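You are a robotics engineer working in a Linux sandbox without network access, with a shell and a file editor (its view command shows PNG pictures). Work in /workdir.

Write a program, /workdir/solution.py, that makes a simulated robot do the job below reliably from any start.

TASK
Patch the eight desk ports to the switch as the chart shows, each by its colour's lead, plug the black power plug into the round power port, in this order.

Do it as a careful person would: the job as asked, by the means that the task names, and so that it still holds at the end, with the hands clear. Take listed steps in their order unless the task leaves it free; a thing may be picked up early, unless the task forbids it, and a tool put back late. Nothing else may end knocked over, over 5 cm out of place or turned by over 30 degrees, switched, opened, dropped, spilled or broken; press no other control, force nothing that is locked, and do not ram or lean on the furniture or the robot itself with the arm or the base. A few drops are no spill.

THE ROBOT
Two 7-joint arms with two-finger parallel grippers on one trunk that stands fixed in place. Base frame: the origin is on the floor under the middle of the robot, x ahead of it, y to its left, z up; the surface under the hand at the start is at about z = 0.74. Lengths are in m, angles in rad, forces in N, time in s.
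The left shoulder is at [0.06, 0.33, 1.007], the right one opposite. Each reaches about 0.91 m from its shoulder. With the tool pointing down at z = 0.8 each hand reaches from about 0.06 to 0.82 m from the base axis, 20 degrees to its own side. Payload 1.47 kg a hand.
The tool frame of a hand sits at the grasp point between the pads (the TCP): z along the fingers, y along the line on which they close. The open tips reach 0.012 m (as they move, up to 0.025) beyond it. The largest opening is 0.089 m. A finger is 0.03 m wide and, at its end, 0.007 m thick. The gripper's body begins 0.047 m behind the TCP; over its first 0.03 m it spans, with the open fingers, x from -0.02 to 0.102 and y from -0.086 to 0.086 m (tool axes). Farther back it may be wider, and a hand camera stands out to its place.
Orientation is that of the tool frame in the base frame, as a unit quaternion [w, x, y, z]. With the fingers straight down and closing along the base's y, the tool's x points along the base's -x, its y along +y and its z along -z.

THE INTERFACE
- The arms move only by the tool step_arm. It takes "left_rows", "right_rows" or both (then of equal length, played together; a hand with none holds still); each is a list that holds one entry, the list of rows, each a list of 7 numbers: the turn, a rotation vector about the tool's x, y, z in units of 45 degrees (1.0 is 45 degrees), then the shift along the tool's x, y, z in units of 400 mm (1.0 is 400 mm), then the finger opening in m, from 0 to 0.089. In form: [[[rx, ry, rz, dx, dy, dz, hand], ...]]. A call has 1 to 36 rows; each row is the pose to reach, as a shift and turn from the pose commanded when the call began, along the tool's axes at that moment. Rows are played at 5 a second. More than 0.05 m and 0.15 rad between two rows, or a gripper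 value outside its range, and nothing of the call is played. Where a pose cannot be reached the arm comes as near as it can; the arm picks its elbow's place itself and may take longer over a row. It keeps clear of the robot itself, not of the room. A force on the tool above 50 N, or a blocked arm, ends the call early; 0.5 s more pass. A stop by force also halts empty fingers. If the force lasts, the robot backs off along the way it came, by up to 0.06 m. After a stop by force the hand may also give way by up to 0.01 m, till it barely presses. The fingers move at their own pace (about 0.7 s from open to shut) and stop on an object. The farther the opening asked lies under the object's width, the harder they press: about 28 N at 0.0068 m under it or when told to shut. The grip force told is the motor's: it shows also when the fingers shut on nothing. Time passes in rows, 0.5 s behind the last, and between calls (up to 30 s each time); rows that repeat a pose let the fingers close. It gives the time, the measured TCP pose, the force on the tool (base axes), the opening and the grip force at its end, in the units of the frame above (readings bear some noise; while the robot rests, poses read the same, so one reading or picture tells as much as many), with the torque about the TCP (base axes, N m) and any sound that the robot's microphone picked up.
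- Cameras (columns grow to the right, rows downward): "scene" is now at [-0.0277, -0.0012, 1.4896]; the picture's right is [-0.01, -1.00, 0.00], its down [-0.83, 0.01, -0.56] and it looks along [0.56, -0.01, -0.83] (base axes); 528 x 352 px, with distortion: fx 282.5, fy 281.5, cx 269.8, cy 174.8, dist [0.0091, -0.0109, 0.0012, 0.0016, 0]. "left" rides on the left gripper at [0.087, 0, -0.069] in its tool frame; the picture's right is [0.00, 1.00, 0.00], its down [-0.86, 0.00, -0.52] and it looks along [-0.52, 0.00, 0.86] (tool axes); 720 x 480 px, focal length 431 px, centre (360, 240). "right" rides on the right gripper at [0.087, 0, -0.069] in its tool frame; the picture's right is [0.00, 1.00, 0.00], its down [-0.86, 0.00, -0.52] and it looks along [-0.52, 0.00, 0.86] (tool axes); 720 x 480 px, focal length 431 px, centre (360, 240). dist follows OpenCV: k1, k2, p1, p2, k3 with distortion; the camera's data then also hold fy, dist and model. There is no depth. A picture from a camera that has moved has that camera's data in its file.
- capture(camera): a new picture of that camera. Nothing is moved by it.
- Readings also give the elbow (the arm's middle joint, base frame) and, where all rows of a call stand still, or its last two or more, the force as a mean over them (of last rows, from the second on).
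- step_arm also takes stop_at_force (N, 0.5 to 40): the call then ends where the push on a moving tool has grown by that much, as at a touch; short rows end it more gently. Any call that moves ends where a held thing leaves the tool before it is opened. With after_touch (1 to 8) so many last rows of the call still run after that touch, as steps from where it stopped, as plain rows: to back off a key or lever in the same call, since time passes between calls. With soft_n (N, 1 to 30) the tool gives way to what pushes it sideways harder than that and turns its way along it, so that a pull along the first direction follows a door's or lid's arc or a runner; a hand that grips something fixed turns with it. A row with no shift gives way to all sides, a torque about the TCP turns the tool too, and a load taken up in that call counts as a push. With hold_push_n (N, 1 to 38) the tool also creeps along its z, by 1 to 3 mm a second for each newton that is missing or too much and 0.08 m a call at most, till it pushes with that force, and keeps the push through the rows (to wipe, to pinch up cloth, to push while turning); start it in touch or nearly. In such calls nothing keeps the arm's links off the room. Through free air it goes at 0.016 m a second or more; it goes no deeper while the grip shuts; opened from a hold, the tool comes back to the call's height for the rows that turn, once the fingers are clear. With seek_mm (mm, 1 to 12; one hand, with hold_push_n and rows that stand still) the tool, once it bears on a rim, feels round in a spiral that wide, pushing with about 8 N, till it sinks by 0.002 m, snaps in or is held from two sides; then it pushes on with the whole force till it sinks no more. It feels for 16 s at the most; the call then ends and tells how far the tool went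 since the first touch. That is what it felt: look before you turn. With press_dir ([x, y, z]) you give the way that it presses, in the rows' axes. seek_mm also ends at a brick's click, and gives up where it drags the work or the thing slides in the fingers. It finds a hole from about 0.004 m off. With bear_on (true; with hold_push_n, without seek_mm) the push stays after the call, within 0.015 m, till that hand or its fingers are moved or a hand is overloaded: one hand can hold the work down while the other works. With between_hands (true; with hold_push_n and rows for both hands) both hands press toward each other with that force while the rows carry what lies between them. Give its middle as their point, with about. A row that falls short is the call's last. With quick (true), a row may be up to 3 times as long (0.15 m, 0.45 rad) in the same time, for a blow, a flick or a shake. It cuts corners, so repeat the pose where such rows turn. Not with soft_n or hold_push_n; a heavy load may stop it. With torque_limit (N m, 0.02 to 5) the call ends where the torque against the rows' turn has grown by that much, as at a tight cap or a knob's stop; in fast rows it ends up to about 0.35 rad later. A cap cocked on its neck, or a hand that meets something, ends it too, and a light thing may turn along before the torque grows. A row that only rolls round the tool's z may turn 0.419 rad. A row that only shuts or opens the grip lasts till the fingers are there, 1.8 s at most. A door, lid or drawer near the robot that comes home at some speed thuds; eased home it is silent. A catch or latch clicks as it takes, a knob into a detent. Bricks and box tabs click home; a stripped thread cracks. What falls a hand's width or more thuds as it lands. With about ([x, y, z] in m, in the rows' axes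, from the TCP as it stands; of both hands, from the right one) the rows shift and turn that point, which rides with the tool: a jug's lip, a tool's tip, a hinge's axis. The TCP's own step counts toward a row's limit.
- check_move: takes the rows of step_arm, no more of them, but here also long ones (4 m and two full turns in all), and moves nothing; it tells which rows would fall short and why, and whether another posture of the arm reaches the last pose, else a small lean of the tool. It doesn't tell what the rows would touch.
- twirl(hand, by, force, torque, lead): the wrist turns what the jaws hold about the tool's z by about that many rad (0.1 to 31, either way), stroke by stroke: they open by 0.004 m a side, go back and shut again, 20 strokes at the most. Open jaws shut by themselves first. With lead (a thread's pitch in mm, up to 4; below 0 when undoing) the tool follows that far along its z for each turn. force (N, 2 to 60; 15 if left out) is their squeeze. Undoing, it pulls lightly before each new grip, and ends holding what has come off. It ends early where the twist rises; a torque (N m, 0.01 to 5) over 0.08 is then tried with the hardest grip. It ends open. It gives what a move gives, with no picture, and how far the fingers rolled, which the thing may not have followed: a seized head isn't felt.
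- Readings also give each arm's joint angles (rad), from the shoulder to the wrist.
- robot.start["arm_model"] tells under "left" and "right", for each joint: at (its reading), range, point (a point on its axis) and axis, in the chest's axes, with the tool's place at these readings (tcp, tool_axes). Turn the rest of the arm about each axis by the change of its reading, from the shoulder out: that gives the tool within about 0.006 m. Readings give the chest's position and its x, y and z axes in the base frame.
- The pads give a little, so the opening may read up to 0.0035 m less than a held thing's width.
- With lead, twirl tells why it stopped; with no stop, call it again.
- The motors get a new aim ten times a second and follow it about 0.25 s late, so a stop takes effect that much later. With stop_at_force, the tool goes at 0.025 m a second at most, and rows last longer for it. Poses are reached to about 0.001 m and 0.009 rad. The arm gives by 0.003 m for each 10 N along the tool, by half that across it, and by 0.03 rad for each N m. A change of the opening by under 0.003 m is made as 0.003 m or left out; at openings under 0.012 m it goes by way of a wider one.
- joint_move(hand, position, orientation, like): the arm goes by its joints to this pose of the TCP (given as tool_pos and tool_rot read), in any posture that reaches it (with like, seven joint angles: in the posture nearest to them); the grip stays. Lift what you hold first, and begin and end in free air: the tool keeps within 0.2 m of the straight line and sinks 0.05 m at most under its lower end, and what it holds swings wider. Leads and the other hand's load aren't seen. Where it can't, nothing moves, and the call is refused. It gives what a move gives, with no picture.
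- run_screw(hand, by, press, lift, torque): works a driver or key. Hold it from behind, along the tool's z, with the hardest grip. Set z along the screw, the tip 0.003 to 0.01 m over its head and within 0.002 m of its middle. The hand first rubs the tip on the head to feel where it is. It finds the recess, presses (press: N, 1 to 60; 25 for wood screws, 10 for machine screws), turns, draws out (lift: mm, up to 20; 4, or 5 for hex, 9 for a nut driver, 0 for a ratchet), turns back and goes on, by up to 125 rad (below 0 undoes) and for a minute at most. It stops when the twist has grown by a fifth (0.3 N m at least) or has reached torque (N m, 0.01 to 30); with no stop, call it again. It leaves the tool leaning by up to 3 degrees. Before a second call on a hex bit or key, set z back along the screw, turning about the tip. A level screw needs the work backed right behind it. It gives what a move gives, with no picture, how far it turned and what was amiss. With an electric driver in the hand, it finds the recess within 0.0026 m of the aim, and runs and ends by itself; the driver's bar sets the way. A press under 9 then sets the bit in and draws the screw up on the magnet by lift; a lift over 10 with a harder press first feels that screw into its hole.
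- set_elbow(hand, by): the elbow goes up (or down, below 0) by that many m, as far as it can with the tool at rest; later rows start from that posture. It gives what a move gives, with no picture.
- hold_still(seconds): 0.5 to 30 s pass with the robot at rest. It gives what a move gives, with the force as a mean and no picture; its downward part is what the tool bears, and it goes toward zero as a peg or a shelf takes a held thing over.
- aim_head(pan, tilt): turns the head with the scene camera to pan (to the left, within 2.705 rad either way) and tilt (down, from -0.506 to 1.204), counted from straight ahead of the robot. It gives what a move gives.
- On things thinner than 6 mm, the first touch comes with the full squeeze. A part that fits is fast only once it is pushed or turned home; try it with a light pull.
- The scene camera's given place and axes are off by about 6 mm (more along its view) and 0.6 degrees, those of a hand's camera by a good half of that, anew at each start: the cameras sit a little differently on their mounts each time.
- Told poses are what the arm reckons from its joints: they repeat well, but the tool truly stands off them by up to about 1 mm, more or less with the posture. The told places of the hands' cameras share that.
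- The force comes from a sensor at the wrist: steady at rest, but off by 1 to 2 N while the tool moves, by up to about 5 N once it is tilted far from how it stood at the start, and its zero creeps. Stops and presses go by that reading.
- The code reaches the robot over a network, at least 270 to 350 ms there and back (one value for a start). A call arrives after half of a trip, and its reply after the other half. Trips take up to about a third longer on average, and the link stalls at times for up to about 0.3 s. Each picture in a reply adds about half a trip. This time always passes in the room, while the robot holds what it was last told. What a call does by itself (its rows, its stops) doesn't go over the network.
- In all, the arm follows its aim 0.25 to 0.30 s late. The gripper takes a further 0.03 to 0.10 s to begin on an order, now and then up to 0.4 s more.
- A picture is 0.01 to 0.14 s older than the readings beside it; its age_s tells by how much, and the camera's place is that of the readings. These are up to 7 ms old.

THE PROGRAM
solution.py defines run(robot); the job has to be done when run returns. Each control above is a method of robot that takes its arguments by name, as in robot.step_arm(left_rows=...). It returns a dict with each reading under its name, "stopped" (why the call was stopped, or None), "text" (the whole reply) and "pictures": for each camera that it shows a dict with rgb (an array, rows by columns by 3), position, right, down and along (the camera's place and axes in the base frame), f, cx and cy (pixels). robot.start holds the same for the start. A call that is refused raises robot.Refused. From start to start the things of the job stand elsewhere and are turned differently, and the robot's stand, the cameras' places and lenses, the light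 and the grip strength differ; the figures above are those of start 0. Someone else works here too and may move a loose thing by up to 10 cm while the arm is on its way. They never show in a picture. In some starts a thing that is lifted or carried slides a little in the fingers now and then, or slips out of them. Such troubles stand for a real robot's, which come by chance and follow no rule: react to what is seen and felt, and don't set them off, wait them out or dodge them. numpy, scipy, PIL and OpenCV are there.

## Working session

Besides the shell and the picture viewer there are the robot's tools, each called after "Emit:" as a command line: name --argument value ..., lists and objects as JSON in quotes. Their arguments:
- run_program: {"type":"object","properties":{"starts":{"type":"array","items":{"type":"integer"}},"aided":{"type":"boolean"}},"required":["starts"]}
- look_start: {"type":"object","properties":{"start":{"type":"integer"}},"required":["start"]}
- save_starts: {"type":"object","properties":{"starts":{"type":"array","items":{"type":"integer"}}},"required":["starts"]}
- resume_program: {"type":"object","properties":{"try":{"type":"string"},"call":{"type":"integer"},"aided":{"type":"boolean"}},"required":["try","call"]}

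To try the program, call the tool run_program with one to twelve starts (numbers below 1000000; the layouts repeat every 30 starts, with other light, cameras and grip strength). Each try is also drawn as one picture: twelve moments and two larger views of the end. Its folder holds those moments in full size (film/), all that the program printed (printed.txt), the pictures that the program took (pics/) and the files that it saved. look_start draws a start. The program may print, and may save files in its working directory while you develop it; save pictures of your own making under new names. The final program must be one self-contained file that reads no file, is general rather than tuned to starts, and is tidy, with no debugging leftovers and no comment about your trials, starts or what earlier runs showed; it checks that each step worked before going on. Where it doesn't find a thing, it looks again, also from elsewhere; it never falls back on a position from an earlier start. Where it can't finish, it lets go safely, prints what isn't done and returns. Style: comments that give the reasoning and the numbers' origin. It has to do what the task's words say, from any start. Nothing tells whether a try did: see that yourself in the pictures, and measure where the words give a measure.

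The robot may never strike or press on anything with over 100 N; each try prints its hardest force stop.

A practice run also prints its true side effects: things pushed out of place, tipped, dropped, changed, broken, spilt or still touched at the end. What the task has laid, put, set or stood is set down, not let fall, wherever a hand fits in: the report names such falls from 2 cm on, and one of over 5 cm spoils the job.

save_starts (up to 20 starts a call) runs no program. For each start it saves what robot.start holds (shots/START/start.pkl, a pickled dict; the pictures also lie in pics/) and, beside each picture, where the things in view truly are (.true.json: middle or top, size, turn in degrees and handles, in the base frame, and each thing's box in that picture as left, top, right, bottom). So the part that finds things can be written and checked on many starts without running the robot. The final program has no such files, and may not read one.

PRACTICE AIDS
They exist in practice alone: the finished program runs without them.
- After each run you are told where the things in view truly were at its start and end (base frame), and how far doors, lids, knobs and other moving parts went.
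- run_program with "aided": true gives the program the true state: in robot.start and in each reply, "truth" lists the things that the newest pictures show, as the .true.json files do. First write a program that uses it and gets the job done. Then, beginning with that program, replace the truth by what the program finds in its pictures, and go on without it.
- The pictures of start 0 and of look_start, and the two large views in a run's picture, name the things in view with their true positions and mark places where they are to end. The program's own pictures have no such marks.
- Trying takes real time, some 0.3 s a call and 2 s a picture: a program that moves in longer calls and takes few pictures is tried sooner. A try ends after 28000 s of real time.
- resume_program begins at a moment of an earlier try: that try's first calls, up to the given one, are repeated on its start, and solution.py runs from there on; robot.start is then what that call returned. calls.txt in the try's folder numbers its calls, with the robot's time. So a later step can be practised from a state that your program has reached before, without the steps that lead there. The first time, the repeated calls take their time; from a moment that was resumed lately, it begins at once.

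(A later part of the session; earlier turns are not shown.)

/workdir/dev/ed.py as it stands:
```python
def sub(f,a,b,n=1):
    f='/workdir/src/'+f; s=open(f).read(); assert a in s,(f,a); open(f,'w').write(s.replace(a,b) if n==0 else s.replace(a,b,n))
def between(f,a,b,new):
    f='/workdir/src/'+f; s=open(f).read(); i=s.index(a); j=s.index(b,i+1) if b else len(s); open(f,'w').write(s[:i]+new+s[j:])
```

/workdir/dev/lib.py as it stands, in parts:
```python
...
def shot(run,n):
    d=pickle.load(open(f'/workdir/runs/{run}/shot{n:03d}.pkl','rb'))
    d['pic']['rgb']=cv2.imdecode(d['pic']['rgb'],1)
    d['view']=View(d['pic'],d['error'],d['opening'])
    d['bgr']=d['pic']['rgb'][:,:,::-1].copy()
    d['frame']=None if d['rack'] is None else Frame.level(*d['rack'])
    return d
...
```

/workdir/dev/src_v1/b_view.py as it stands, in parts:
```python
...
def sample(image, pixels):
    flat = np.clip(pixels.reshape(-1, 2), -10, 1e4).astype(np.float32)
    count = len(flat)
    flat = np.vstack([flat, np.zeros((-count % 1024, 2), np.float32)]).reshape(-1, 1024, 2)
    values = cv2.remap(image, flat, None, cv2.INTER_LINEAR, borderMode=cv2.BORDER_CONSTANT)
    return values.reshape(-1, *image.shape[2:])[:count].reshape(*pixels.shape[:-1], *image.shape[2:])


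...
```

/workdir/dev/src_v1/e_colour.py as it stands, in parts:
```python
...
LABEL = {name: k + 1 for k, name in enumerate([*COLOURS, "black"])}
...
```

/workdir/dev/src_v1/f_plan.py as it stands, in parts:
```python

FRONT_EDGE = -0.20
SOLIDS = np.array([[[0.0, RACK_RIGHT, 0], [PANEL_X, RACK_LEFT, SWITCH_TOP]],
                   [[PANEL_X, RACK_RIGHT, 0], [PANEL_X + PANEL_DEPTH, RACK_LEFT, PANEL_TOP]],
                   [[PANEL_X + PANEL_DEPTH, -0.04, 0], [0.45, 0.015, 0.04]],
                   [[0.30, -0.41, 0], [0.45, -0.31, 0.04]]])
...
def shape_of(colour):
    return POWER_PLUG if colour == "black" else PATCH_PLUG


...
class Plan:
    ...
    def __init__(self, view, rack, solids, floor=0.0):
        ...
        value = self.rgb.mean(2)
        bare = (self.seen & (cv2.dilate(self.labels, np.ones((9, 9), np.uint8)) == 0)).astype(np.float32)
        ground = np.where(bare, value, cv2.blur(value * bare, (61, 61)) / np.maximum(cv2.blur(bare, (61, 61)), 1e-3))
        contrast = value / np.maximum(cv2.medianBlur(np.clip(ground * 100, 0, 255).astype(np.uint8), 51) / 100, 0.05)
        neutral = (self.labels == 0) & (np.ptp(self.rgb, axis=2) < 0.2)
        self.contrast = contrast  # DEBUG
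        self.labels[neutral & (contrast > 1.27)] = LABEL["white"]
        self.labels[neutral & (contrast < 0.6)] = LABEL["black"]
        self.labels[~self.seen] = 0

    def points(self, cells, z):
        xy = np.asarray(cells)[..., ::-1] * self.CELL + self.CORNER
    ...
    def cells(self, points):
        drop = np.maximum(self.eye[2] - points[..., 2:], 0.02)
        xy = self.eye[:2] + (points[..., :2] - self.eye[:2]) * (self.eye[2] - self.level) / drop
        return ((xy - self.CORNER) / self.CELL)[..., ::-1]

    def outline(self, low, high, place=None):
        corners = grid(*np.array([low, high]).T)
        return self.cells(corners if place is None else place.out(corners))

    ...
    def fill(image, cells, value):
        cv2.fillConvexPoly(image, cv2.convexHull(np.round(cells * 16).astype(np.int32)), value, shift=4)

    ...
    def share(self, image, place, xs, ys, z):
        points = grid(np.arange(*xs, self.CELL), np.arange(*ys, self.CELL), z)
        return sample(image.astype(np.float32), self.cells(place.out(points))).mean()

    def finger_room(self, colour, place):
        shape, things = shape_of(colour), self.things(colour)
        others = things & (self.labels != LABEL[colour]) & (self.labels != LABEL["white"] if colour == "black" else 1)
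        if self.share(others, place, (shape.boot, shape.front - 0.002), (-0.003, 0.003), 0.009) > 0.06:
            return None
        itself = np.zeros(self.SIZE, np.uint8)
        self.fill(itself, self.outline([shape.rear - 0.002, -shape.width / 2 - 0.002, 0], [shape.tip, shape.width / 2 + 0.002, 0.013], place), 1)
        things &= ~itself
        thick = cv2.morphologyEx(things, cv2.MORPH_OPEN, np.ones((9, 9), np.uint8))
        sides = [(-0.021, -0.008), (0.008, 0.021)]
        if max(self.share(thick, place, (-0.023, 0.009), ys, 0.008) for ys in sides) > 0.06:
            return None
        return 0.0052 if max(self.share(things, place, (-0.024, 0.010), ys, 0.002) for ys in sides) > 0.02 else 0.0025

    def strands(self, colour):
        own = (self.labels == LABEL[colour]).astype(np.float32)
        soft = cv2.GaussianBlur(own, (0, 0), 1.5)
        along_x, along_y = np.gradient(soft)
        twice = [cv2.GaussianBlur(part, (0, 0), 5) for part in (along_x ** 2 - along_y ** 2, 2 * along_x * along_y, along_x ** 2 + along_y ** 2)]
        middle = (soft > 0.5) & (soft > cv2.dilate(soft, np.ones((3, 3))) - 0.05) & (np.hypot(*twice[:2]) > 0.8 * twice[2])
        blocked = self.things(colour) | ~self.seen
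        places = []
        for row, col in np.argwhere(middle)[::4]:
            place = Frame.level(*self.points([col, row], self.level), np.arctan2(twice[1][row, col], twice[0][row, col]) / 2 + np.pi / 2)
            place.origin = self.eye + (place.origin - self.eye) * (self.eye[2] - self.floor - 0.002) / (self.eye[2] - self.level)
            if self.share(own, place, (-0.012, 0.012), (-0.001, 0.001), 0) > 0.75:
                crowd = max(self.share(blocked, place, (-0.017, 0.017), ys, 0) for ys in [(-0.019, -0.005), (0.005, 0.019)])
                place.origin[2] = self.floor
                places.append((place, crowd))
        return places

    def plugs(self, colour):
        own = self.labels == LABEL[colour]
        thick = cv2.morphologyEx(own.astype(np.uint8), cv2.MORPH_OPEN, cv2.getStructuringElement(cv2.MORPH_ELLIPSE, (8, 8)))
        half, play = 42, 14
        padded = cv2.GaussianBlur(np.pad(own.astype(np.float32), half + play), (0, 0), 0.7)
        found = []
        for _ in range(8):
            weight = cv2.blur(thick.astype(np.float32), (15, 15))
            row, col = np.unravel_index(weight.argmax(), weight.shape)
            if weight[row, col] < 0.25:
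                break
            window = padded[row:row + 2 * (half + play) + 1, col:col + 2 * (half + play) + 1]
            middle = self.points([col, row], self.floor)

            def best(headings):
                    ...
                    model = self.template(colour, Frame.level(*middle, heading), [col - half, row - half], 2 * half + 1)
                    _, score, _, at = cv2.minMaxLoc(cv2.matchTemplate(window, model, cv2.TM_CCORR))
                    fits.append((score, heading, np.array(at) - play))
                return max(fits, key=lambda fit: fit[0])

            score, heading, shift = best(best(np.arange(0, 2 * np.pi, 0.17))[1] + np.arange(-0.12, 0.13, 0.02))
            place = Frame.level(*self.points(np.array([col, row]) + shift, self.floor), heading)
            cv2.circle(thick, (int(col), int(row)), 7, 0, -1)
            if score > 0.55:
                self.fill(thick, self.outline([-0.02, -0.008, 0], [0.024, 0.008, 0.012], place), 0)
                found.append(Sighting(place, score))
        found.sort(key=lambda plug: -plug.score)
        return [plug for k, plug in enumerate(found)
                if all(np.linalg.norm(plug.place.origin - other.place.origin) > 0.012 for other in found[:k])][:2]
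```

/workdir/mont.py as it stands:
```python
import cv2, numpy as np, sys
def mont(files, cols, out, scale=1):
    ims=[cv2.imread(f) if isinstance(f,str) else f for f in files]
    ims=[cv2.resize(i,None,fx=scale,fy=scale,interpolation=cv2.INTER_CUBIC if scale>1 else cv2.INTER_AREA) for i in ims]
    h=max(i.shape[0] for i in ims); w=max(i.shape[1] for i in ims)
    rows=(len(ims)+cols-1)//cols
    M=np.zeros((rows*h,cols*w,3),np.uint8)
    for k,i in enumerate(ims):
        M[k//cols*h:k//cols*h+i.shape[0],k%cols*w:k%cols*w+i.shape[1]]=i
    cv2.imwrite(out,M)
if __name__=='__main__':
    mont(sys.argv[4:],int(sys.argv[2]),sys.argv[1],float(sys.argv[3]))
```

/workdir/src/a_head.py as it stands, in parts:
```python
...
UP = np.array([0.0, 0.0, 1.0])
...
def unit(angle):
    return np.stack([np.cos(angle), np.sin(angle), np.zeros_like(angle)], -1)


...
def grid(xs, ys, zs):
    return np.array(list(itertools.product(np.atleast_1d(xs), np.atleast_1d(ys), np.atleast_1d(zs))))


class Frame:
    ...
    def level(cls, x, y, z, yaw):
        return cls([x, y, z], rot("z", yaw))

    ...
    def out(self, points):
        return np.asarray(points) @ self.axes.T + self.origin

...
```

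```bash
cd /workdir && cat src/c_rack.py src/d_calib.py src/e_colour.py; cat dev/dbg.py dev/lib.py dev/fake.py dev/t9.py sum.sh tr.sh show.py dev/ed.py
```

```text
def match_model(view, points, light, shifts, yaws, blur):
    image = cv2.GaussianBlur(view.log, (0, 0), blur)
    best = (-1.0, None)
    for yaw in yaws:
        pixels = view.project(shifts[:, None] + points @ rot("z", yaw).T)
        seen, value = sample(view.free, pixels) > 0.99, sample(image, pixels)
        count = np.maximum(seen.sum(1, keepdims=True), 1)
        a = (value - (value * seen).sum(1, keepdims=True) / count) * seen
        b = (light - (light * seen).sum(1, keepdims=True) / count) * seen
        score = (a * b).sum(1) / np.sqrt(((a * a).sum(1) + 0.01 * count[:, 0]) * (b * b).sum(1) + 1e-9)
        score *= np.minimum(1, seen.mean(1) / 0.8)
        k = score.argmax()
        if score[k] > best[0]:
            best = (score[k], Frame.level(*shifts[k], yaw))
    return best


def rough_rack(view):
    ys = np.linspace(RACK_RIGHT + 0.012, RACK_LEFT - 0.012, 12)
    dark = np.vstack([grid([0.012, 0.05, 0.088], ys, SWITCH_TOP), grid(0, ys, 0.012)])
    ends = [RACK_RIGHT - 0.03, RACK_LEFT + 0.03]
    light = np.vstack([grid([-0.015, -0.035], ys, 0), grid(PANEL_X + 0.015, ys, PANEL_TOP), grid(PANEL_X, ys, 0.066),
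                       grid(np.linspace(0.0, 0.1, 5), ends, SWITCH_TOP)])
    level = np.r_[np.zeros(len(dark)), np.ones(len(light))]
    shifts = grid(np.arange(0.35, 0.80, 0.008), np.arange(-0.45, 0.45, 0.008), TABLE)
    return match_model(view, np.vstack([dark, light]), level, shifts, np.arange(-0.3, 0.31, 0.06), 1.2)


def fine_rack(view, near):
    dark, light = [], []
    for y in PORT_Y:
        dark += [grid(0, y + np.array([-0.003, 0.003]), SWITCH_Z), grid(0, y + np.array([-0.015, 0.015]), SWITCH_Z),
                 grid(0, y, SWITCH_Z - 0.014), grid(PANEL_X, y + np.array([-0.003, 0.003]), PANEL_Z)]
        light += [grid(0, y + np.array([-0.009, 0.009]), SWITCH_Z), grid(0, y, SWITCH_Z + np.array([-0.007, 0.007])),
                  grid(PANEL_X, y, PANEL_Z - 0.02)]
    dark.append(grid(0, np.r_[PORT_Y[0] + np.array([0.021, 0.03, 0.039]), PORT_Y[7] - np.array([0.021, 0.03, 0.05])], SWITCH_Z))
    dark, light = np.vstack(dark), np.vstack(light)
    level = np.r_[np.zeros(len(dark)), np.ones(len(light))]
    for span, rise, step, turn in ((0.036, 0.012, 0.003, 0.025), (0.004, 0.004, 0.001, 0.006)):
        around = np.arange(-span, span + 1e-6, step)
        shifts = near.origin + grid(around, around, np.arange(-rise, rise + 1e-6, step))
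        score, near = match_model(view, np.vstack([dark, light]), level, shifts, near.yaw + turn * np.arange(-3, 4), 1.2)
    return score, near


def on_chart(ys, zs):
    points = grid(0.0, ys, zs)
    points[:, 0] = (points[:, 2] - 0.094) * 0.58
    return points


CHART_PITCH = 0.0424
CHART_Y = (3.5 - np.arange(8)) * CHART_PITCH - 0.02
CHART_SQUARES = on_chart(CHART_Y, 0.153)


def find_chart(view, rack):
    gaps = np.r_[CHART_Y[0] + np.array([0.06, 0.04]), CHART_Y[0] + (0.5 - np.arange(9)) * CHART_PITCH]
    dark = on_chart(gaps, [0.112, 0.147, 0.160])
    light = np.vstack([on_chart(gaps, [0.099, 0.177]), on_chart([-0.207, 0.205], [0.12, 0.14, 0.16]), CHART_SQUARES])
    level = np.r_[np.zeros(len(dark)), np.ones(len(light) - 8), np.full(8, 0.6)]
    near = rack * Frame.level(0.24, 0.23, 0, 0)
    for span, step, turn in ((0.12, 0.004, 0.02), (0.006, 0.001, 0.005)):
        around = np.arange(-span, span + 1e-6, step)
        score, near = match_model(view, np.vstack([dark, light]), level, near.origin + grid(around, around, 0),
                                  near.yaw + turn * np.arange(-3, 4), 1.0)
    return score, near


SWITCH_PORTS, PANEL_PORTS = grid(0, PORT_Y, SWITCH_Z), grid(PANEL_X, PORT_Y, PANEL_Z)
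POWER_PORT = np.array([0.0, POWER_Y, SWITCH_Z])
HOLE = np.array([0.0065, 0.0045])


def sight_port(view, rack, port, search):
    step = 0.00025
    ray = rack.into(view.pose.origin) - port
    if -ray[0] < 0.3 * np.linalg.norm(ray):
        return None
    margin = round(search / step)
    ys, zs = (np.arange(-n, n + 1) * step for n in np.round((HOLE + 0.002) / step) + margin)
    pixels = view.project(rack.out(port + np.stack(np.broadcast_arrays(0, ys, zs[:, None]), -1)))
    model = (np.abs(ys[margin:-margin]) > HOLE[0]) | (np.abs(zs[margin:-margin, None]) > HOLE[1])
    model = cv2.GaussianBlur(model.astype(np.float32), (0, 0), 1.5)
    score = cv2.matchTemplate(sample(np.sqrt(view.rgb.max(2)), pixels), model, cv2.TM_CCOEFF_NORMED)
    row, col = np.unravel_index(score.argmax(), score.shape)
    if score[row, col] < 0.8 or not (0 < row < 2 * margin and 0 < col < 2 * margin):
        return None
    if sample(view.free, pixels[row:row + model.shape[0], col:col + model.shape[1]]).min() < 0.99:
        return None
    peak = [(a - c) / (a - 2 * b + c) / 2 for a, b, c in (score[row, col - 1:col + 2], score[row - 1:row + 2, col])]
    return port + np.array([0, col - margin + peak[0], row - margin + peak[1]]) * step


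def calibrate(views, rack):
    error = np.zeros(6)
    for count, search in [(k + 1, 0.012) for k in range(len(views))] + [(len(views), 0.003)]:
        sightings = []
        for view in views[:count]:
            view.pose = view.told * nudge(error)
            for port in np.vstack([SWITCH_PORTS, PANEL_PORTS]):
                seen = sight_port(view, rack, port, search)
                if seen is not None:
                    sightings.append((view, port, view.project(rack.out(seen))))
        if len(sightings) < 5 * count:
            return None

        def misses(x):
            place, mount = Frame.level(*x[:4]), nudge(x[4:])
            pixels = [view.project(place.out(port), view.told * mount) - pixel for view, port, pixel in sightings]
            return np.r_[np.ravel(pixels), (x[2] - TABLE) / 0.0005, x[4:7] / 0.005, x[7:] / 0.01]

        fit = least_squares(misses, np.r_[rack.origin, rack.yaw, error], loss="soft_l1", f_scale=0.5, x_scale=0.001)
        rack, error = Frame.level(*fit.x[:4]), fit.x[4:]
    for view in views:
        view.pose = view.told * nudge(error)
    score, again = fine_rack(views[0], rack)
    return (rack, error) if score > 0.7 and np.linalg.norm(again.origin - rack.origin) < 0.01 else None


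TINTS = {"red": (2, 0.73), "orange": (25, 0.81), "yellow": (46, 0.82), "green": (131, 0.60),
         "blue": (224, 0.71), "purple": (275, 0.51), "pink": (330, 0.42)}
COLOURS = [*TINTS, "white"]
LABEL = {name: k + 1 for k, name in enumerate([*COLOURS, "black"])}


def tint_labels(balanced):
    hue, saturation, value = cv2.split(cv2.cvtColor(balanced.astype(np.float32), cv2.COLOR_RGB2HSV))
    hues, full = np.array(list(TINTS.values())).T
    apart = np.abs((np.arange(361)[:, None] - hues + 180) % 360 - 180)
    nearest = apart.argmin(1)[hue.astype(int)]
    tinted = (saturation > 0.55 * full[nearest]) & (saturation * value > 0.2) & (apart.min(1)[hue.astype(int)] < 22)
    return np.where(tinted, nearest + 1, 0).astype(np.uint8)


def name_swatches(colours, grey):
    hue, saturation, _ = cv2.cvtColor((colours / grey).astype(np.float32)[None], cv2.COLOR_RGB2HSV)[0].T
    seen = saturation * np.exp(1j * np.radians(hue))
    known = np.array([s * np.exp(1j * np.radians(h)) for h, s in TINTS.values()] + [0])
    cost = np.abs(seen[:, None] - known)
    rows, cols = linear_sum_assignment(cost)
    return [COLOURS[k] for k in cols], cost[rows, cols].max()


def read_swatches(sights, centres, spread):
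    colours = []
    for centre in centres:
        found = []
        for view, frame in sights:
            pixels = view.project(frame.out(centre + spread))
            found += list(sample(view.rgb, pixels)[sample(view.free, pixels) > 0.99] / np.median(view.rgb, axis=(0, 1)))
        if not found:
            return None, 1.0
        colours.append(np.median(found, axis=0))
    return name_swatches(np.array(colours), 1.0)


import pickle
LOG = open("trace.txt", "w")
SHOTS = []
def note(*a):
    print(*a, file=LOG, flush=True)
def trace(arm):
    r = arm.reading
    miss = arm.pose - arm.aim
    p = arm.pose.copy()
    if arm.rack is not None: p[:3] = arm.rack.into(p[:3])
    note(f"    {arm.name[0]} t={r['clock']} p={p.round(4).tolist()} miss={np.linalg.norm(miss[:3]) * 1000:.1f}/{np.abs(miss[3:]).max():.3f} F={arm.force.tolist()} w={arm.width} q={np.round(r[arm.name + '_joint angles'], 2).tolist()} {r.get('heard', '')} {r['stopped'] or ''}")
def record(arm, reply, view):
    t = reply.get("truth")
    view.truth = t.get("things", t) if isinstance(t, dict) else t
    pic = dict(reply["pictures"][arm.name])
    pic["rgb"] = cv2.imencode(".png", pic["rgb"])[1]
    n = len(SHOTS); SHOTS.append(0)
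    note(f"    shot {n}")
    pickle.dump(dict(pic=pic, hand=arm.name, opening=arm.width, error=arm.error, truth=view.truth, pose=arm.pose,
                     rack=None if arm.rack is None else np.r_[arm.rack.origin, arm.rack.yaw]), open(f"shot{n:03d}.pkl", "wb"))
_run = run
def run(robot):
    import traceback
    try:
        _run(robot)
    except Exception:
        note("!crash", traceback.format_exc())
        print("CRASH", traceback.format_exc()[-300:])
import glob, pickle, json, sys, time
sys.path.insert(0,'/workdir')
from mont import mont
exec(''.join(open(f).read() for f in sorted(glob.glob('/workdir/src/*.py'))))
np.set_printoptions(precision=4,suppress=True,linewidth=160)
def loadpic(f):
    if f.endswith('.pkl'):
        return list(pickle.load(open(f,'rb'))['pictures'].values())[0]
    p=json.load(open(f[:-4]+'.json')); p['rgb']=cv2.imread(f)[:,:,::-1].copy(); return p
def start(s): return pickle.load(open(f'/workdir/shots/{s}/start.pkl','rb'))
def shot(run,n):
    d=pickle.load(open(f'/workdir/runs/{run}/shot{n:03d}.pkl','rb'))
    d['pic']['rgb']=cv2.imdecode(d['pic']['rgb'],1)
    d['view']=View(d['pic'],d['error'],d['opening'])
    d['bgr']=d['pic']['rgb'][:,:,::-1].copy()
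    d['frame']=None if d['rack'] is None else Frame.level(*d['rack'])
    return d
def startshots(starts=range(30)):
    for s in starts:
        st=start(s); rack=rough_rack(View(st['pictures']['scene']))[1]
        rack=Frame.level(round(rack.origin[0]/0.05+0.15)*0.05,round((rack.origin[1]-0.015)/0.05)*0.05+0.015,TABLE,0)
        for h in ('left','right'):
            t=json.load(open(f'/workdir/shots/{s}/pics/000_{h}.true.json'))['things']
            yield dict(name=f's{s}{h[0]}',view=View(st['pictures'][h],opening=0.089),truth=t,frame=rack,pic=st['pictures'][h],opening=0.089,error=np.zeros(6))
PAL=np.array([[90,90,90],[0,0,255],[0,128,255],[0,255,255],[0,200,0],[255,80,0],[200,0,140],[200,140,255],[255,255,255],[0,0,0]],np.uint8)
def draw(plan,colours=None,labels=False,crop=True):
    im=np.clip(plan.rgb[:,:,::-1]*140,0,255).astype(np.uint8)
    if labels: im=PAL[plan.labels]
    im=np.ascontiguousarray(im); im[~plan.seen]//=2
    for c in colours if colours is not None else LABEL:
        for p in plan.plugs(c):
            q=plan.cells(p.place.out([[-0.013,-0.009,0.006],[0.01,-0.009,0.006],[0.023,0,0.006],[0.01,0.009,0.006],[-0.013,0.009,0.006]]))
            cv2.polylines(im,[np.round(q*16).astype(np.int32)],True,(255,255,0),1,cv2.LINE_AA,4)
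            plan.txt=getattr(plan,'txt',[])+[(q[2],'%s%d'%(c[0],p.score*100))]
    im=im[::-1,::-1].copy()
    for q,t in getattr(plan,'txt',[]): cv2.putText(im,t,(int(im.shape[1]-q[0])-12,int(im.shape[0]-q[1])-3),0,0.35,(0,255,255),1)
    plan.txt=[]
    if crop and plan.seen.any():
        r,c=np.nonzero(plan.seen[::-1,::-1]); im=im[r.min():r.max(),c.min():c.max()]
    return im
exec(open('/workdir/dev/lib.py').read())
def note(*a): print(*a)
class FakeRobot:
    def __init__(s,n): s.start=start(n%30)
def fakejob(n,rack):
    j=Job(FakeRobot(n))
    for a in j.arms: a.rack=rack
    for c,sw,dk in zip(['yellow','blue','red','green','purple','pink','orange','white'],range(8),[1,3,0,2,5,7,4,6]): j.ports[c]=[SWITCH_PORTS[sw],PANEL_PORTS[dk]]
    return j
exec(open('dev/fake.py').read())
for s in (47,34,20,26):
    d=pickle.load(open(f'runs/010_start{s}/data.pkl','rb')); rack=Frame.level(*d['rack'])
    j=fakejob(s,rack)
    plan=Plan(View(d["ro0"][0],opening=0.089),rack,j.arms[0].solids)
    for c in ('white','orange','black'):
        t=time.time()
        plugs=[p for p in plan.plugs(c) if p.score>0.66]; port=j.ports[c][0]
        g=min(j.plug_grips(plan,plugs,c,port),key=lambda g:g.cost,default=None); t1=time.time()
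        g2=min(j.cable_grips(plan,plugs,c),key=lambda g:g.cost,default=None); t2=time.time()
        for g in (g,g2):
            if g:
                sp=g.place and j.staging(plan,g,c,port)
                print(c,g.arm.name,rack.into(g.pose[:3]).round(3),g.pose[3:].round(2),round(g.cost,2),g.direct,g.on_cable,sp and (sp.origin,round(sp.yaw,2)))
        print('  times',round(t1-t,1),round(t2-t1,1),round(time.time()-t2,1))
#!/bin/bash
# sum.sh run... : attempts that were not plain successes
python3 - "$@" <<'P'
import sys,re
for run in sys.argv[1:]:
    print('#####',run); line=''; shots=[]; good=[]
    def flush():
        global good
        if not line: return
        if re.search(r'direct p\S+ SNAP( short)?$',line) and 'POP' not in line and '!' not in line: good.append(line.split()[0][:2]+line.split()[1]); return
        if good: print('  ok:',' '.join(good)); good=[]
        print(line, 's%d-%d'%(shots[0],shots[-1]) if shots else '')
    for l in open(f'/workdir/runs/{run}/trace.txt'):
        l=l.strip()
        if l.startswith('=='):
            flush(); p=l.split(); cur=f'{p[1]} {p[2]} t={float(p[3]):.0f}'; line=cur; shots=[]
        elif l.startswith('shot'): shots.append(int(l.split()[1]))
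        elif not line:
            if l.startswith('!'): print(l)
        elif l.startswith('grip'): line+=' | '+l.split()[1][0]+' '+l[l.index('cost')+5:].strip()
        elif l.startswith('probe'): line+=' p'+re.findall(r'\[ *(\S+)',l)[0]
        elif l.startswith(('not taken','lost','no grip','!')): line+=' '+l.upper()[:40]
        elif l[:4] in('l t=','r t='):
            if 'snap' in l: line+=' SNAP'
            if 'pop' in l: line+=' POP'
            if 'left the tool' in l: line+=' LEFT'
            elif 'stopped in' in l: line+=' stop'
            m=re.search(r'miss=(\S+)/(\S+)',l)
            if float(m[1])>18 or float(m[2])>0.07: line+=' short'
    flush()
P
#!/bin/bash
# tr.sh run from to : compact trace
sed -n "/$2/,/$3/p" runs/$1/trace.txt | sed -E 's/ q=\[[^]]*\]//; s/, /,/g; s/np.float64//g; s/^ +//' | cut -c1-${4:-150}
import sys
exec(open('/workdir/dev/lib.py').read())
run=sys.argv[1]; cols=int(sys.argv[2]); scale=float(sys.argv[3]); ims=[]
for n in sys.argv[4:]:
    im=shot(run,int(n))['bgr'][::-1,::-1].copy()
    im=np.clip(im*min(2.0,150/np.median(im)),0,255).astype(np.uint8)
    cv2.putText(im,n,(5,30),0,1,(0,255,255),2); ims.append(im)
mont(ims,cols,'/workdir/v/a.png',scale)
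def sub(f,a,b,n=1):
    f='/workdir/src/'+f; s=open(f).read(); assert a in s,(f,a); open(f,'w').write(s.replace(a,b) if n==0 else s.replace(a,b,n))
def between(f,a,b,new):
    f='/workdir/src/'+f; s=open(f).read(); i=s.index(a); j=s.index(b,i+1) if b else len(s); open(f,'w').write(s[:i]+new+s[j:])
```

```bash
cd /workdir && ls runs | tail -20; ls runs/015_start39 | head -20; ./sum.sh runs/015_start3[3-9] 2>&1 | head -80
```

```text
012_start120
012_start30
012_start60
012_start90
013_start30
013_start31
013_start32
013_start33
014_start30
014_start31
014_start32
014_start33
015_start33
015_start34
015_start35
015_start36
015_start37
015_start38
015_start39
015_start40
calls.txt
film
film.png
pics
printed.txt
shot000.pkl
shot001.pkl
shot002.pkl
shot003.pkl
shot004.pkl
shot005.pkl
shot006.pkl
shot007.pkl
shot008.pkl
shot009.pkl
shot010.pkl
shot011.pkl
shot012.pkl
shot013.pkl
shot014.pkl
##### runs/015_start33
Traceback (most recent call last):
  File "<stdin>", line 10, in <module>
FileNotFoundError: [Errno 2] No such file or directory: '/workdir/runs/runs/015_start33/trace.txt'
```

```bash
cd /workdir && ./sum.sh 015_start3{3,4,5,6,8,9} 015_start40 2>&1 | cut -c1-170
```

```text
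##### 015_start33
  ok: ye0 ye1 bl0 bl1 re0 re1
green 0 t=270 | l 0.27 direct p-16. p-13.1 p-10.4 p-14.7 p-11.7 s37-40
green 0 t=323 | l 0.03 direct p-7.3 short s41-44
  ok: gr0 gr1 wh0 wh1 or0 or1
pink 0 t=563 | r 1.02 direct NOT TAKEN s69-70
pink 0 t=579 | r 2.22 s71-72
pink 0 t=605 | r 0.03 direct s73-74
pink 0 t=632 | r 0.03 direct s75-76
pink 0 t=652 | r 0.03 direct s77-78
  ok: pu0 pu1
pink 0 t=750 | r 0.03 direct s87-88
pink 0 t=773 | r 0.03 direct s89-90
pink 0 t=794 | r 0.03 direct s91-92
pink 0 t=817 | r 0.03 direct s93-94
pink 0 t=838 | r 0.03 direct s95-96
black 0 t=867 | r 0.93 s97-98
  ok: bl0
end 0 t=929 s103-103
##### 015_start34
blue 0 t=65 | l 2.23 s13-14
  ok: bl0
blue 1 t=118 | l 0.93 s19-20
blue 1 t=139 | l 0.47 direct p-3.5 short short s21-24
  ok: bl1
yellow 0 t=221 | l 2.67  cable s29-30
  ok: ye0 ye1 re0 re1 gr0 gr1
white 0 t=457 | r 3.22  cable NOT TAKEN s55-59
white 0 t=479 | r 3.39  cable stop s60-64
white 0 t=519 | r 3.32  cable stop s65-66
  ok: wh0
white 1 t=582 | r 0.03 direct NOT TAKEN s71-72
white 1 t=592 | r 1.46 s73-74
  ok: wh1
orange 0 t=662 | r 0.93 s79-80
  ok: or0 or1
pink 0 t=750 | r 0.93 s89-90
  ok: pi0 pi1
purple 0 t=837 | r 0.93 s99-100
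  ok: pu0 pu1
black 0 t=934 | r 1.18 s110-111
black 0 t=964 | r 0.93 s112-113
black 0 t=995 | r 0.93 s114-115
black 0 t=1020 | r 0.93 s116-117
black 0 t=1046 | r 0.93 s118-119
end 0 t=1074 s120-120
##### 015_start35
yellow 0 t=63 | l 0.96 s13-14
  ok: ye0 ye1
blue 0 t=148 | l 0.03 direct s23-24
blue 0 t=168 | l 0.03 direct s25-26
blue 0 t=186 | l 0.03 direct s27-28
blue 0 t=205 | l 0.03 direct s29-30
blue 0 t=223 | l 0.03 direct s31-32
  ok: re0 re1 gr0
green 1 t=339 | l 4.53  cable stop stop s45-47
  ok: gr1 wh0 wh1
orange 0 t=473 | r 0.03 direct stop p-6.8 SNAP s60-63
  ok: or1 pi0 pi1 pu0 pu1
blue 0 t=672 | l 0.96 s85-86
blue 0 t=697 | l 0.97 s87-88
  ok: bl0 bl1
black 0 t=791 | r 0.93 s98-99
  ok: bl0
end 0 t=848 s104-104
##### 015_start36
  ok: ye0 ye1 bl0 bl1
green 0 t=197 | l 1.44 s29-31
green 0 t=233 | l 0.93 s32-33
green 0 t=265 | l 0.96 s34-35
  ok: gr0 gr1
red 0 t=365 | l 2.50  cable s44-45
  ok: re0 re1 wh0 wh1 or0 or1
pink 0 t=580 | r 0.94 s70-71
  ok: pi0 pi1
purple 0 t=674 | r 0.03 direct short stop s80-83
  ok: pu0
purple 1 t=749 | l 4.32  cable short short s88-92
purple 1 t=788 | l 4.30  cable stop s93-98
  ok: pu1
black 0 t=875 | r 1.29 s103-105
black 0 t=908 | r 0.93 s106-107
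  ok: bl0
end 0 t=975 s112-112
##### 015_start38
  ok: ye0 ye1 bl0 bl1 re0 re1 gr0 gr1 wh0 wh1 or0 or1 pi0 pi1 pu0 pu1
black 0 t=602 | r 1.27 s80-82
black 0 t=634 | r 0.93 s83-84
  ok: bl0
end 0 t=708 s89-89
##### 015_start39
  ok: ye0
yellow 1 t=101 | l 3.26  cable stop short s17-18
yellow 1 t=125 | l 3.95  cable stop short stop s19-24
yellow 1 t=166 | l 4.38  cable stop s25-29
yellow 1 t=203 | l 4.17  cable stop s30-34
yellow 1 t=242 | l 4.14  cable s35-39
  ok: re0 re1
blue 0 t=350 | l 0.93 s48-49
  ok: bl0 bl1
green 0 t=442 | l 0.93 s58-59
  ok: gr0 gr1 wh0 wh1 or0 or1 pi0
pink 1 t=701 | l 0.96 s88-89
pink 1 t=726 | l 0.03 direct p-5.5 stop s90-93
pink 1 t=770 | l 0.98 s94-95
  ok: pi1
purple 0 t=829 | r 0.96 s100-101
purple 0 t=856 | r 0.95 s102-103
  ok: pu0 pu1
yellow 1 t=976 | l 3.24  cable s113-114
yellow 1 t=1002 stop short stop short short stop short | l 0.03 direct LEFT short LOST s115-116
  ok: ye1
black 0 t=1075 | r 1.89 short s121-122
black 0 t=1115 | r 0.93 s123-124
  ok: bl0
end 0 t=1188 s129-129
##### 015_start40
  ok: ye0 ye1 re0 re1
blue 0 t=185 | l 0.95 s29-30
blue 0 t=210 | l 0.03 direct LEFT short LOST s31-32
  ok: bl0 bl1
green 0 t=289 | l 1.45 s41-43
green 0 t=328 | l 0.93 s44-45
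green 0 t=362 | l 0.94 s46-47
green 0 t=389 | l 0.93 s48-49
  ok: gr0 gr1 wh0 wh1 or0 or1 pi0 pi1
purple 0 t=672 | r 0.95 s82-83
  ok: pu0 pu1
black 0 t=778 | r 1.58 s93-95
black 0 t=813 | r 0.93 s96-97
  ok: bl0
end 0 t=886 s102-102
```

View /workdir/runs/015_start39/film.png

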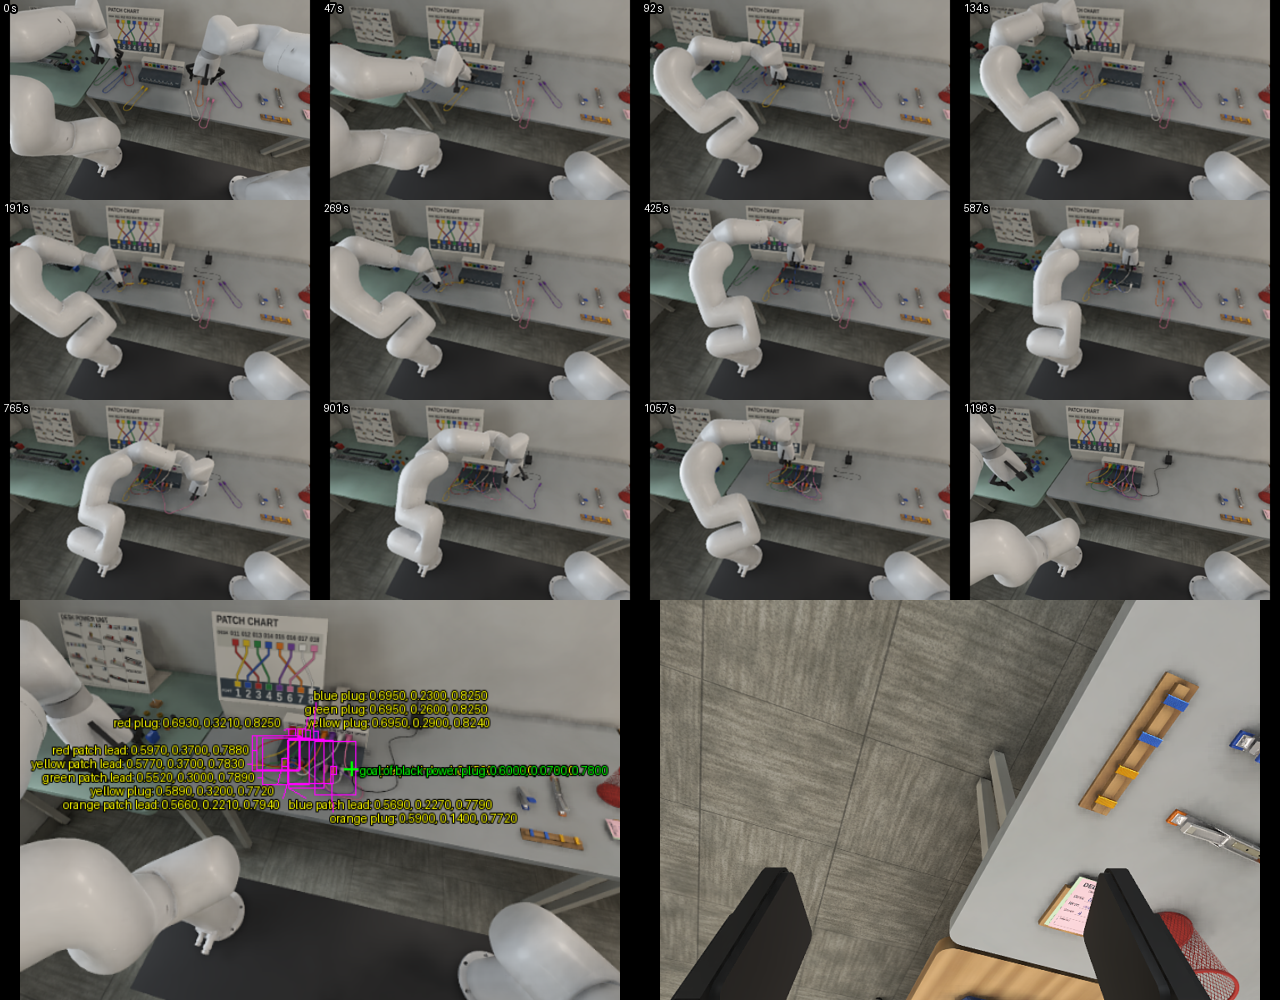

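```bash
cd /workdir && grep -E "^==|shot" runs/015_start38/trace.txt | tr '\n' ' ' | sed 's/  */ /g; s/shot //g' | cut -c1-900; python3 show.py 015_start38 3 0.6 13 21 29 38 47 55 63 72 89
```

```text
 0 1 2 3 4 5 6 7 8 9 10 11 12 == yellow 0 62.4 13 14 15 16 == yellow 1 91.7 17 18 19 20 == blue 0 123.4 21 22 23 24 == blue 1 153.8 25 26 27 28 == red 0 188.2 29 30 31 32 == red 1 219.2 33 34 35 36 37 == green 0 259.7 38 39 40 41 == green 1 291.1 42 43 44 45 46 == white 0 330.9 47 48 49 50 == white 1 365.8 51 52 53 54 == orange 0 398.7 55 56 57 58 == orange 1 426.9 59 60 61 62 == pink 0 462.4 63 64 65 66 == pink 1 494.4 67 68 69 70 == purple 0 528.7 71 72 73 74 == purple 1 560.9 75 76 77 78 79 == black 0 601.9 80 81 82 == black 0 633.9 83 84 == black 0 666.8 85 86 87 88 == end 0 707.9 89 
```

View /workdir/v/a.png

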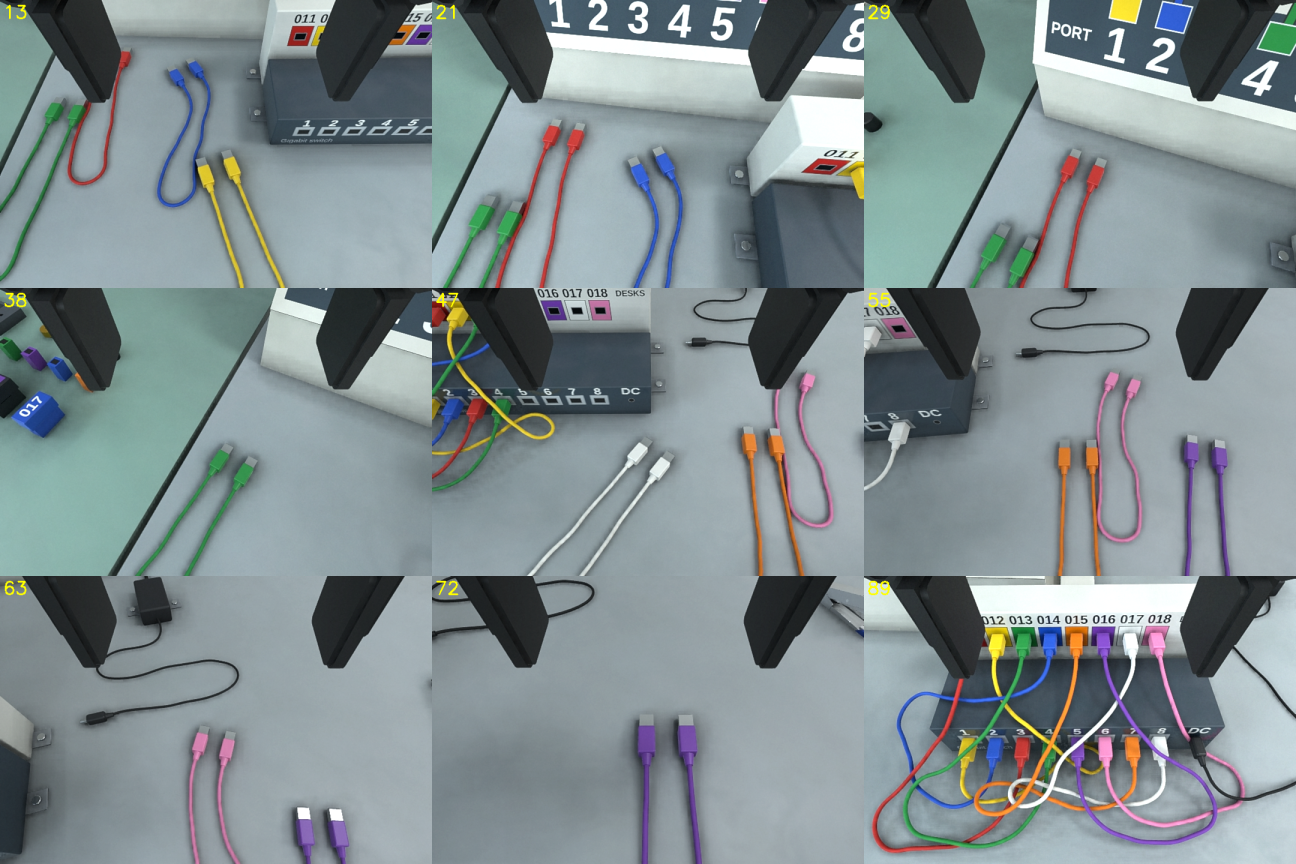

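```bash
cd /workdir && cat > /tmp/e1.py <<'EOF'
exec(open('dev/ed.py').read())
between('f_plan.py','    def finger_room(self','    def plugs(self','''    def finger_room(self, colour, place):
        shape, things = shape_of(colour), self.things(colour)
        others = things & (self.labels != LABEL[colour]) & (self.labels != LABEL["white"] if colour == "black" else 1)
        if self.share(others, place, (shape.boot, shape.front - 0.002), (-0.003, 0.003), 0.009) > 0.06:
            return None
        itself = np.zeros(self.SIZE, np.uint8)
        self.fill(itself, self.outline([shape.rear - 0.002, -shape.width / 2 - 0.002, 0], [shape.tip, shape.width / 2 + 0.002, 0.013], place), 1)
        things &= ~itself
        thick = cv2.morphologyEx(things, cv2.MORPH_OPEN, np.ones((9, 9), np.uint8))
        for neighbour in [plug for name in LABEL for plug in self.plugs(name)]:
            if np.linalg.norm(neighbour.place.origin - place.origin) > 0.008:
                self.fill(thick, self.outline([shape.front, -0.005, 0.002], [shape.tip, 0.005, 0.01], neighbour.place), 1)
        sides = np.array([(-0.022, -0.009), (0.009, 0.022)])
        crowd, aside = min((max(self.share(thick, place, (-0.024, 0.003), ys + aside, 0.008) for ys in sides) + 8 * abs(aside), aside)
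                           for aside in (0.0, -0.0025, 0.0025))
        if crowd > 0.1:
            return None
        over_cable = max(self.share(things & ~thick, place, (-0.024, 0.010), ys + aside, 0.002) for ys in sides) > 0.02
        return aside, 0.0052 if over_cable else 0.0025

    def trail(self, colour, place):
        own = cv2.GaussianBlur((self.labels == LABEL[colour]).astype(np.float32), (0, 0), 1.0)
        point, heading, turns = place.origin * [1, 1, 0] + (self.floor + 0.002) * UP, place.yaw, np.linspace(-0.6, 0.6, 25)
        points, found = [], 0
        while len(points) < min(found + 8, 110):
            points.append(point)
            cover = sample(own, self.cells(point + unit(heading + turns)[:, None] * np.arange(0.002, 0.013, 0.002)[:, None])).mean(1)
            k = (cover - 0.25 * turns ** 2).argmax()
            if cover[k] > 0.25:
                heading, found = heading + turns[k], len(points)
            point = point + TRAIL_STEP * unit(heading)
        return np.array(points[:found]).reshape(-1, 3)

    def longest_trail(self, colour):
        own = cv2.blur((self.labels == LABEL[colour]).astype(np.float32), (3, 3))
        seeds, best = np.argwhere(own > 0.7)[:, ::-1], np.zeros((0, 3))
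        for cell in seeds[::len(seeds) // 12 + 1]:
            place, _ = self.on_cable(colour, self.points(cell, self.floor), np.arange(0, np.pi, 0.2))
            ahead, behind = (self.trail(colour, place * Frame.level(0, 0, 0, turn)) for turn in (0, np.pi))
            best = max(best, np.vstack([behind[:0:-1], ahead]), key=len)
        return best

    def on_cable(self, colour, point, headings):
        own = cv2.GaussianBlur((self.labels == LABEL[colour]).astype(np.float32), (0, 0), 1.0)
        places = [Frame.level(*point[:2], self.floor, heading) * Frame.level(0, aside, 0, 0)
                  for heading in headings for aside in np.arange(-0.008, 0.0081, 0.001)]
        line = grid(np.arange(-0.012, 0.0121, 0.002), 0, 0.002)
        cover = sample(own, self.cells(np.array([place.out(line) for place in places]))).mean(1)
        return places[cover.argmax()], cover.max()

    def pinches(self, colour, trail):
        own, blocked = (self.labels == LABEL[colour]).astype(np.float32), (self.things(colour) | ~self.seen).astype(np.float32)
        for k in range(3, len(trail) - 3):
            place = Frame.level(*trail[k, :2], self.floor, np.arctan2(*(trail[k - 3] - trail[k + 3])[1::-1]))
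            crowd = max(self.share(blocked, place, (-0.017, 0.017), ys, 0.002) for ys in [(-0.018, -0.005), (0.005, 0.018)])
            if crowd < 0.15 and self.share(own, place, (-0.012, 0.012), (-0.001, 0.001), 0.002) > 0.65:
                yield place, k * TRAIL_STEP, crowd

''')
sub('f_plan.py','''    def plugs(self, colour):
        own =''','''    def plugs(self, colour):
        if colour not in self.sightings:
            self.sightings[colour] = self.match_plugs(colour)
        return self.sightings[colour]

    def match_plugs(self, colour):
        own =''')
sub('f_plan.py','        self.labels[~self.seen] = 0\n','        self.labels[~self.seen] = 0\n        self.sightings = {}\n')
sub('f_plan.py','            if score > 0.55:','            if score > 0.62:')
sub('f_plan.py','FRONT_EDGE = -0.20\n','FRONT_EDGE = -0.20\nTRAIL_STEP = 0.004\n')
sub('f_plan.py','return sample(image.astype(np.float32), self','return sample(np.asarray(image, np.float32), self')
EOF
python3 /tmp/e1.py && cat > dev/t12.py <<'EOF'
exec(open('dev/lib.py').read())
ims=[]
for run,n,c,fl in [('015_start34',29,'yellow',0),('015_start34',55,'white',0),('015_start35',45,'green',0),('015_start36',44,'red',0),('015_start36',88,'purple',0),('015_start39',17,'yellow',0),('015_start39',25,'yellow',0),('015_start39',113,'yellow',0),('015_start34',110,'black',0)]:
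    d=shot(run,n); plan=Plan(d['view'],d['frame'],SOLIDS)
    t=time.time()
    plugs=[p for p in plan.plugs(c) if p.score>0.66]
    trails=[plan.trail(c,p.place*Frame.level(-0.024,0,0,np.pi)) for p in plugs] or [plan.longest_trail(c)]
    im=np.clip(plan.rgb[:,:,::-1]*140,0,255).astype(np.uint8).copy(); im[~plan.seen]//=2
    for tr in trails:
        for q in plan.cells(tr): cv2.circle(im,tuple(int(v) for v in q.round()),1,(255,255,0),-1)
        pin=list(plan.pinches(c,tr))
        for p,far,crowd in pin: cv2.circle(im,tuple(int(v) for v in plan.cells(p.out([0,0,0.002])).round()),1,(0,0,0),-1)
        print(run,n,c,len(plugs),len(tr),len(pin),[plan.finger_room(c,p.place) for p in plugs],round(time.time()-t,1))
    cen=plan.cells(np.vstack(trails)).mean(0).astype(int) if len(np.vstack(trails)) else np.array([640,270])
    im=np.pad(im,((200,200),(200,200),(0,0)))[cen[1]+50:cen[1]+350,cen[0]+10:cen[0]+390][::-1,::-1]
    ims.append(im.copy())
mont(ims,3,'v/a.png',1.1)
EOF
python3 dev/t12.py
```

```text
015_start34 29 yellow 2 26 16 [None, None] 0.4
015_start34 29 yellow 2 23 17 [None, None] 0.4
015_start34 55 white 0 26 11 [] 0.1
015_start35 45 green 0 0 0 [] 0.0
015_start36 44 red 2 28 22 [None, None] 0.2
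015_start36 44 red 2 29 23 [None, None] 0.2
015_start36 88 purple 0 52 9 [] 0.2
015_start39 17 yellow 1 37 21 [(0.0, 0.0052)] 0.2
015_start39 25 yellow 1 109 41 [(0.0, 0.0052)] 0.5
015_start39 113 yellow 1 29 20 [(0.0, 0.0025)] 0.2
015_start34 110 black 1 38 32 [(0.0, 0.0025)] 0.1
```

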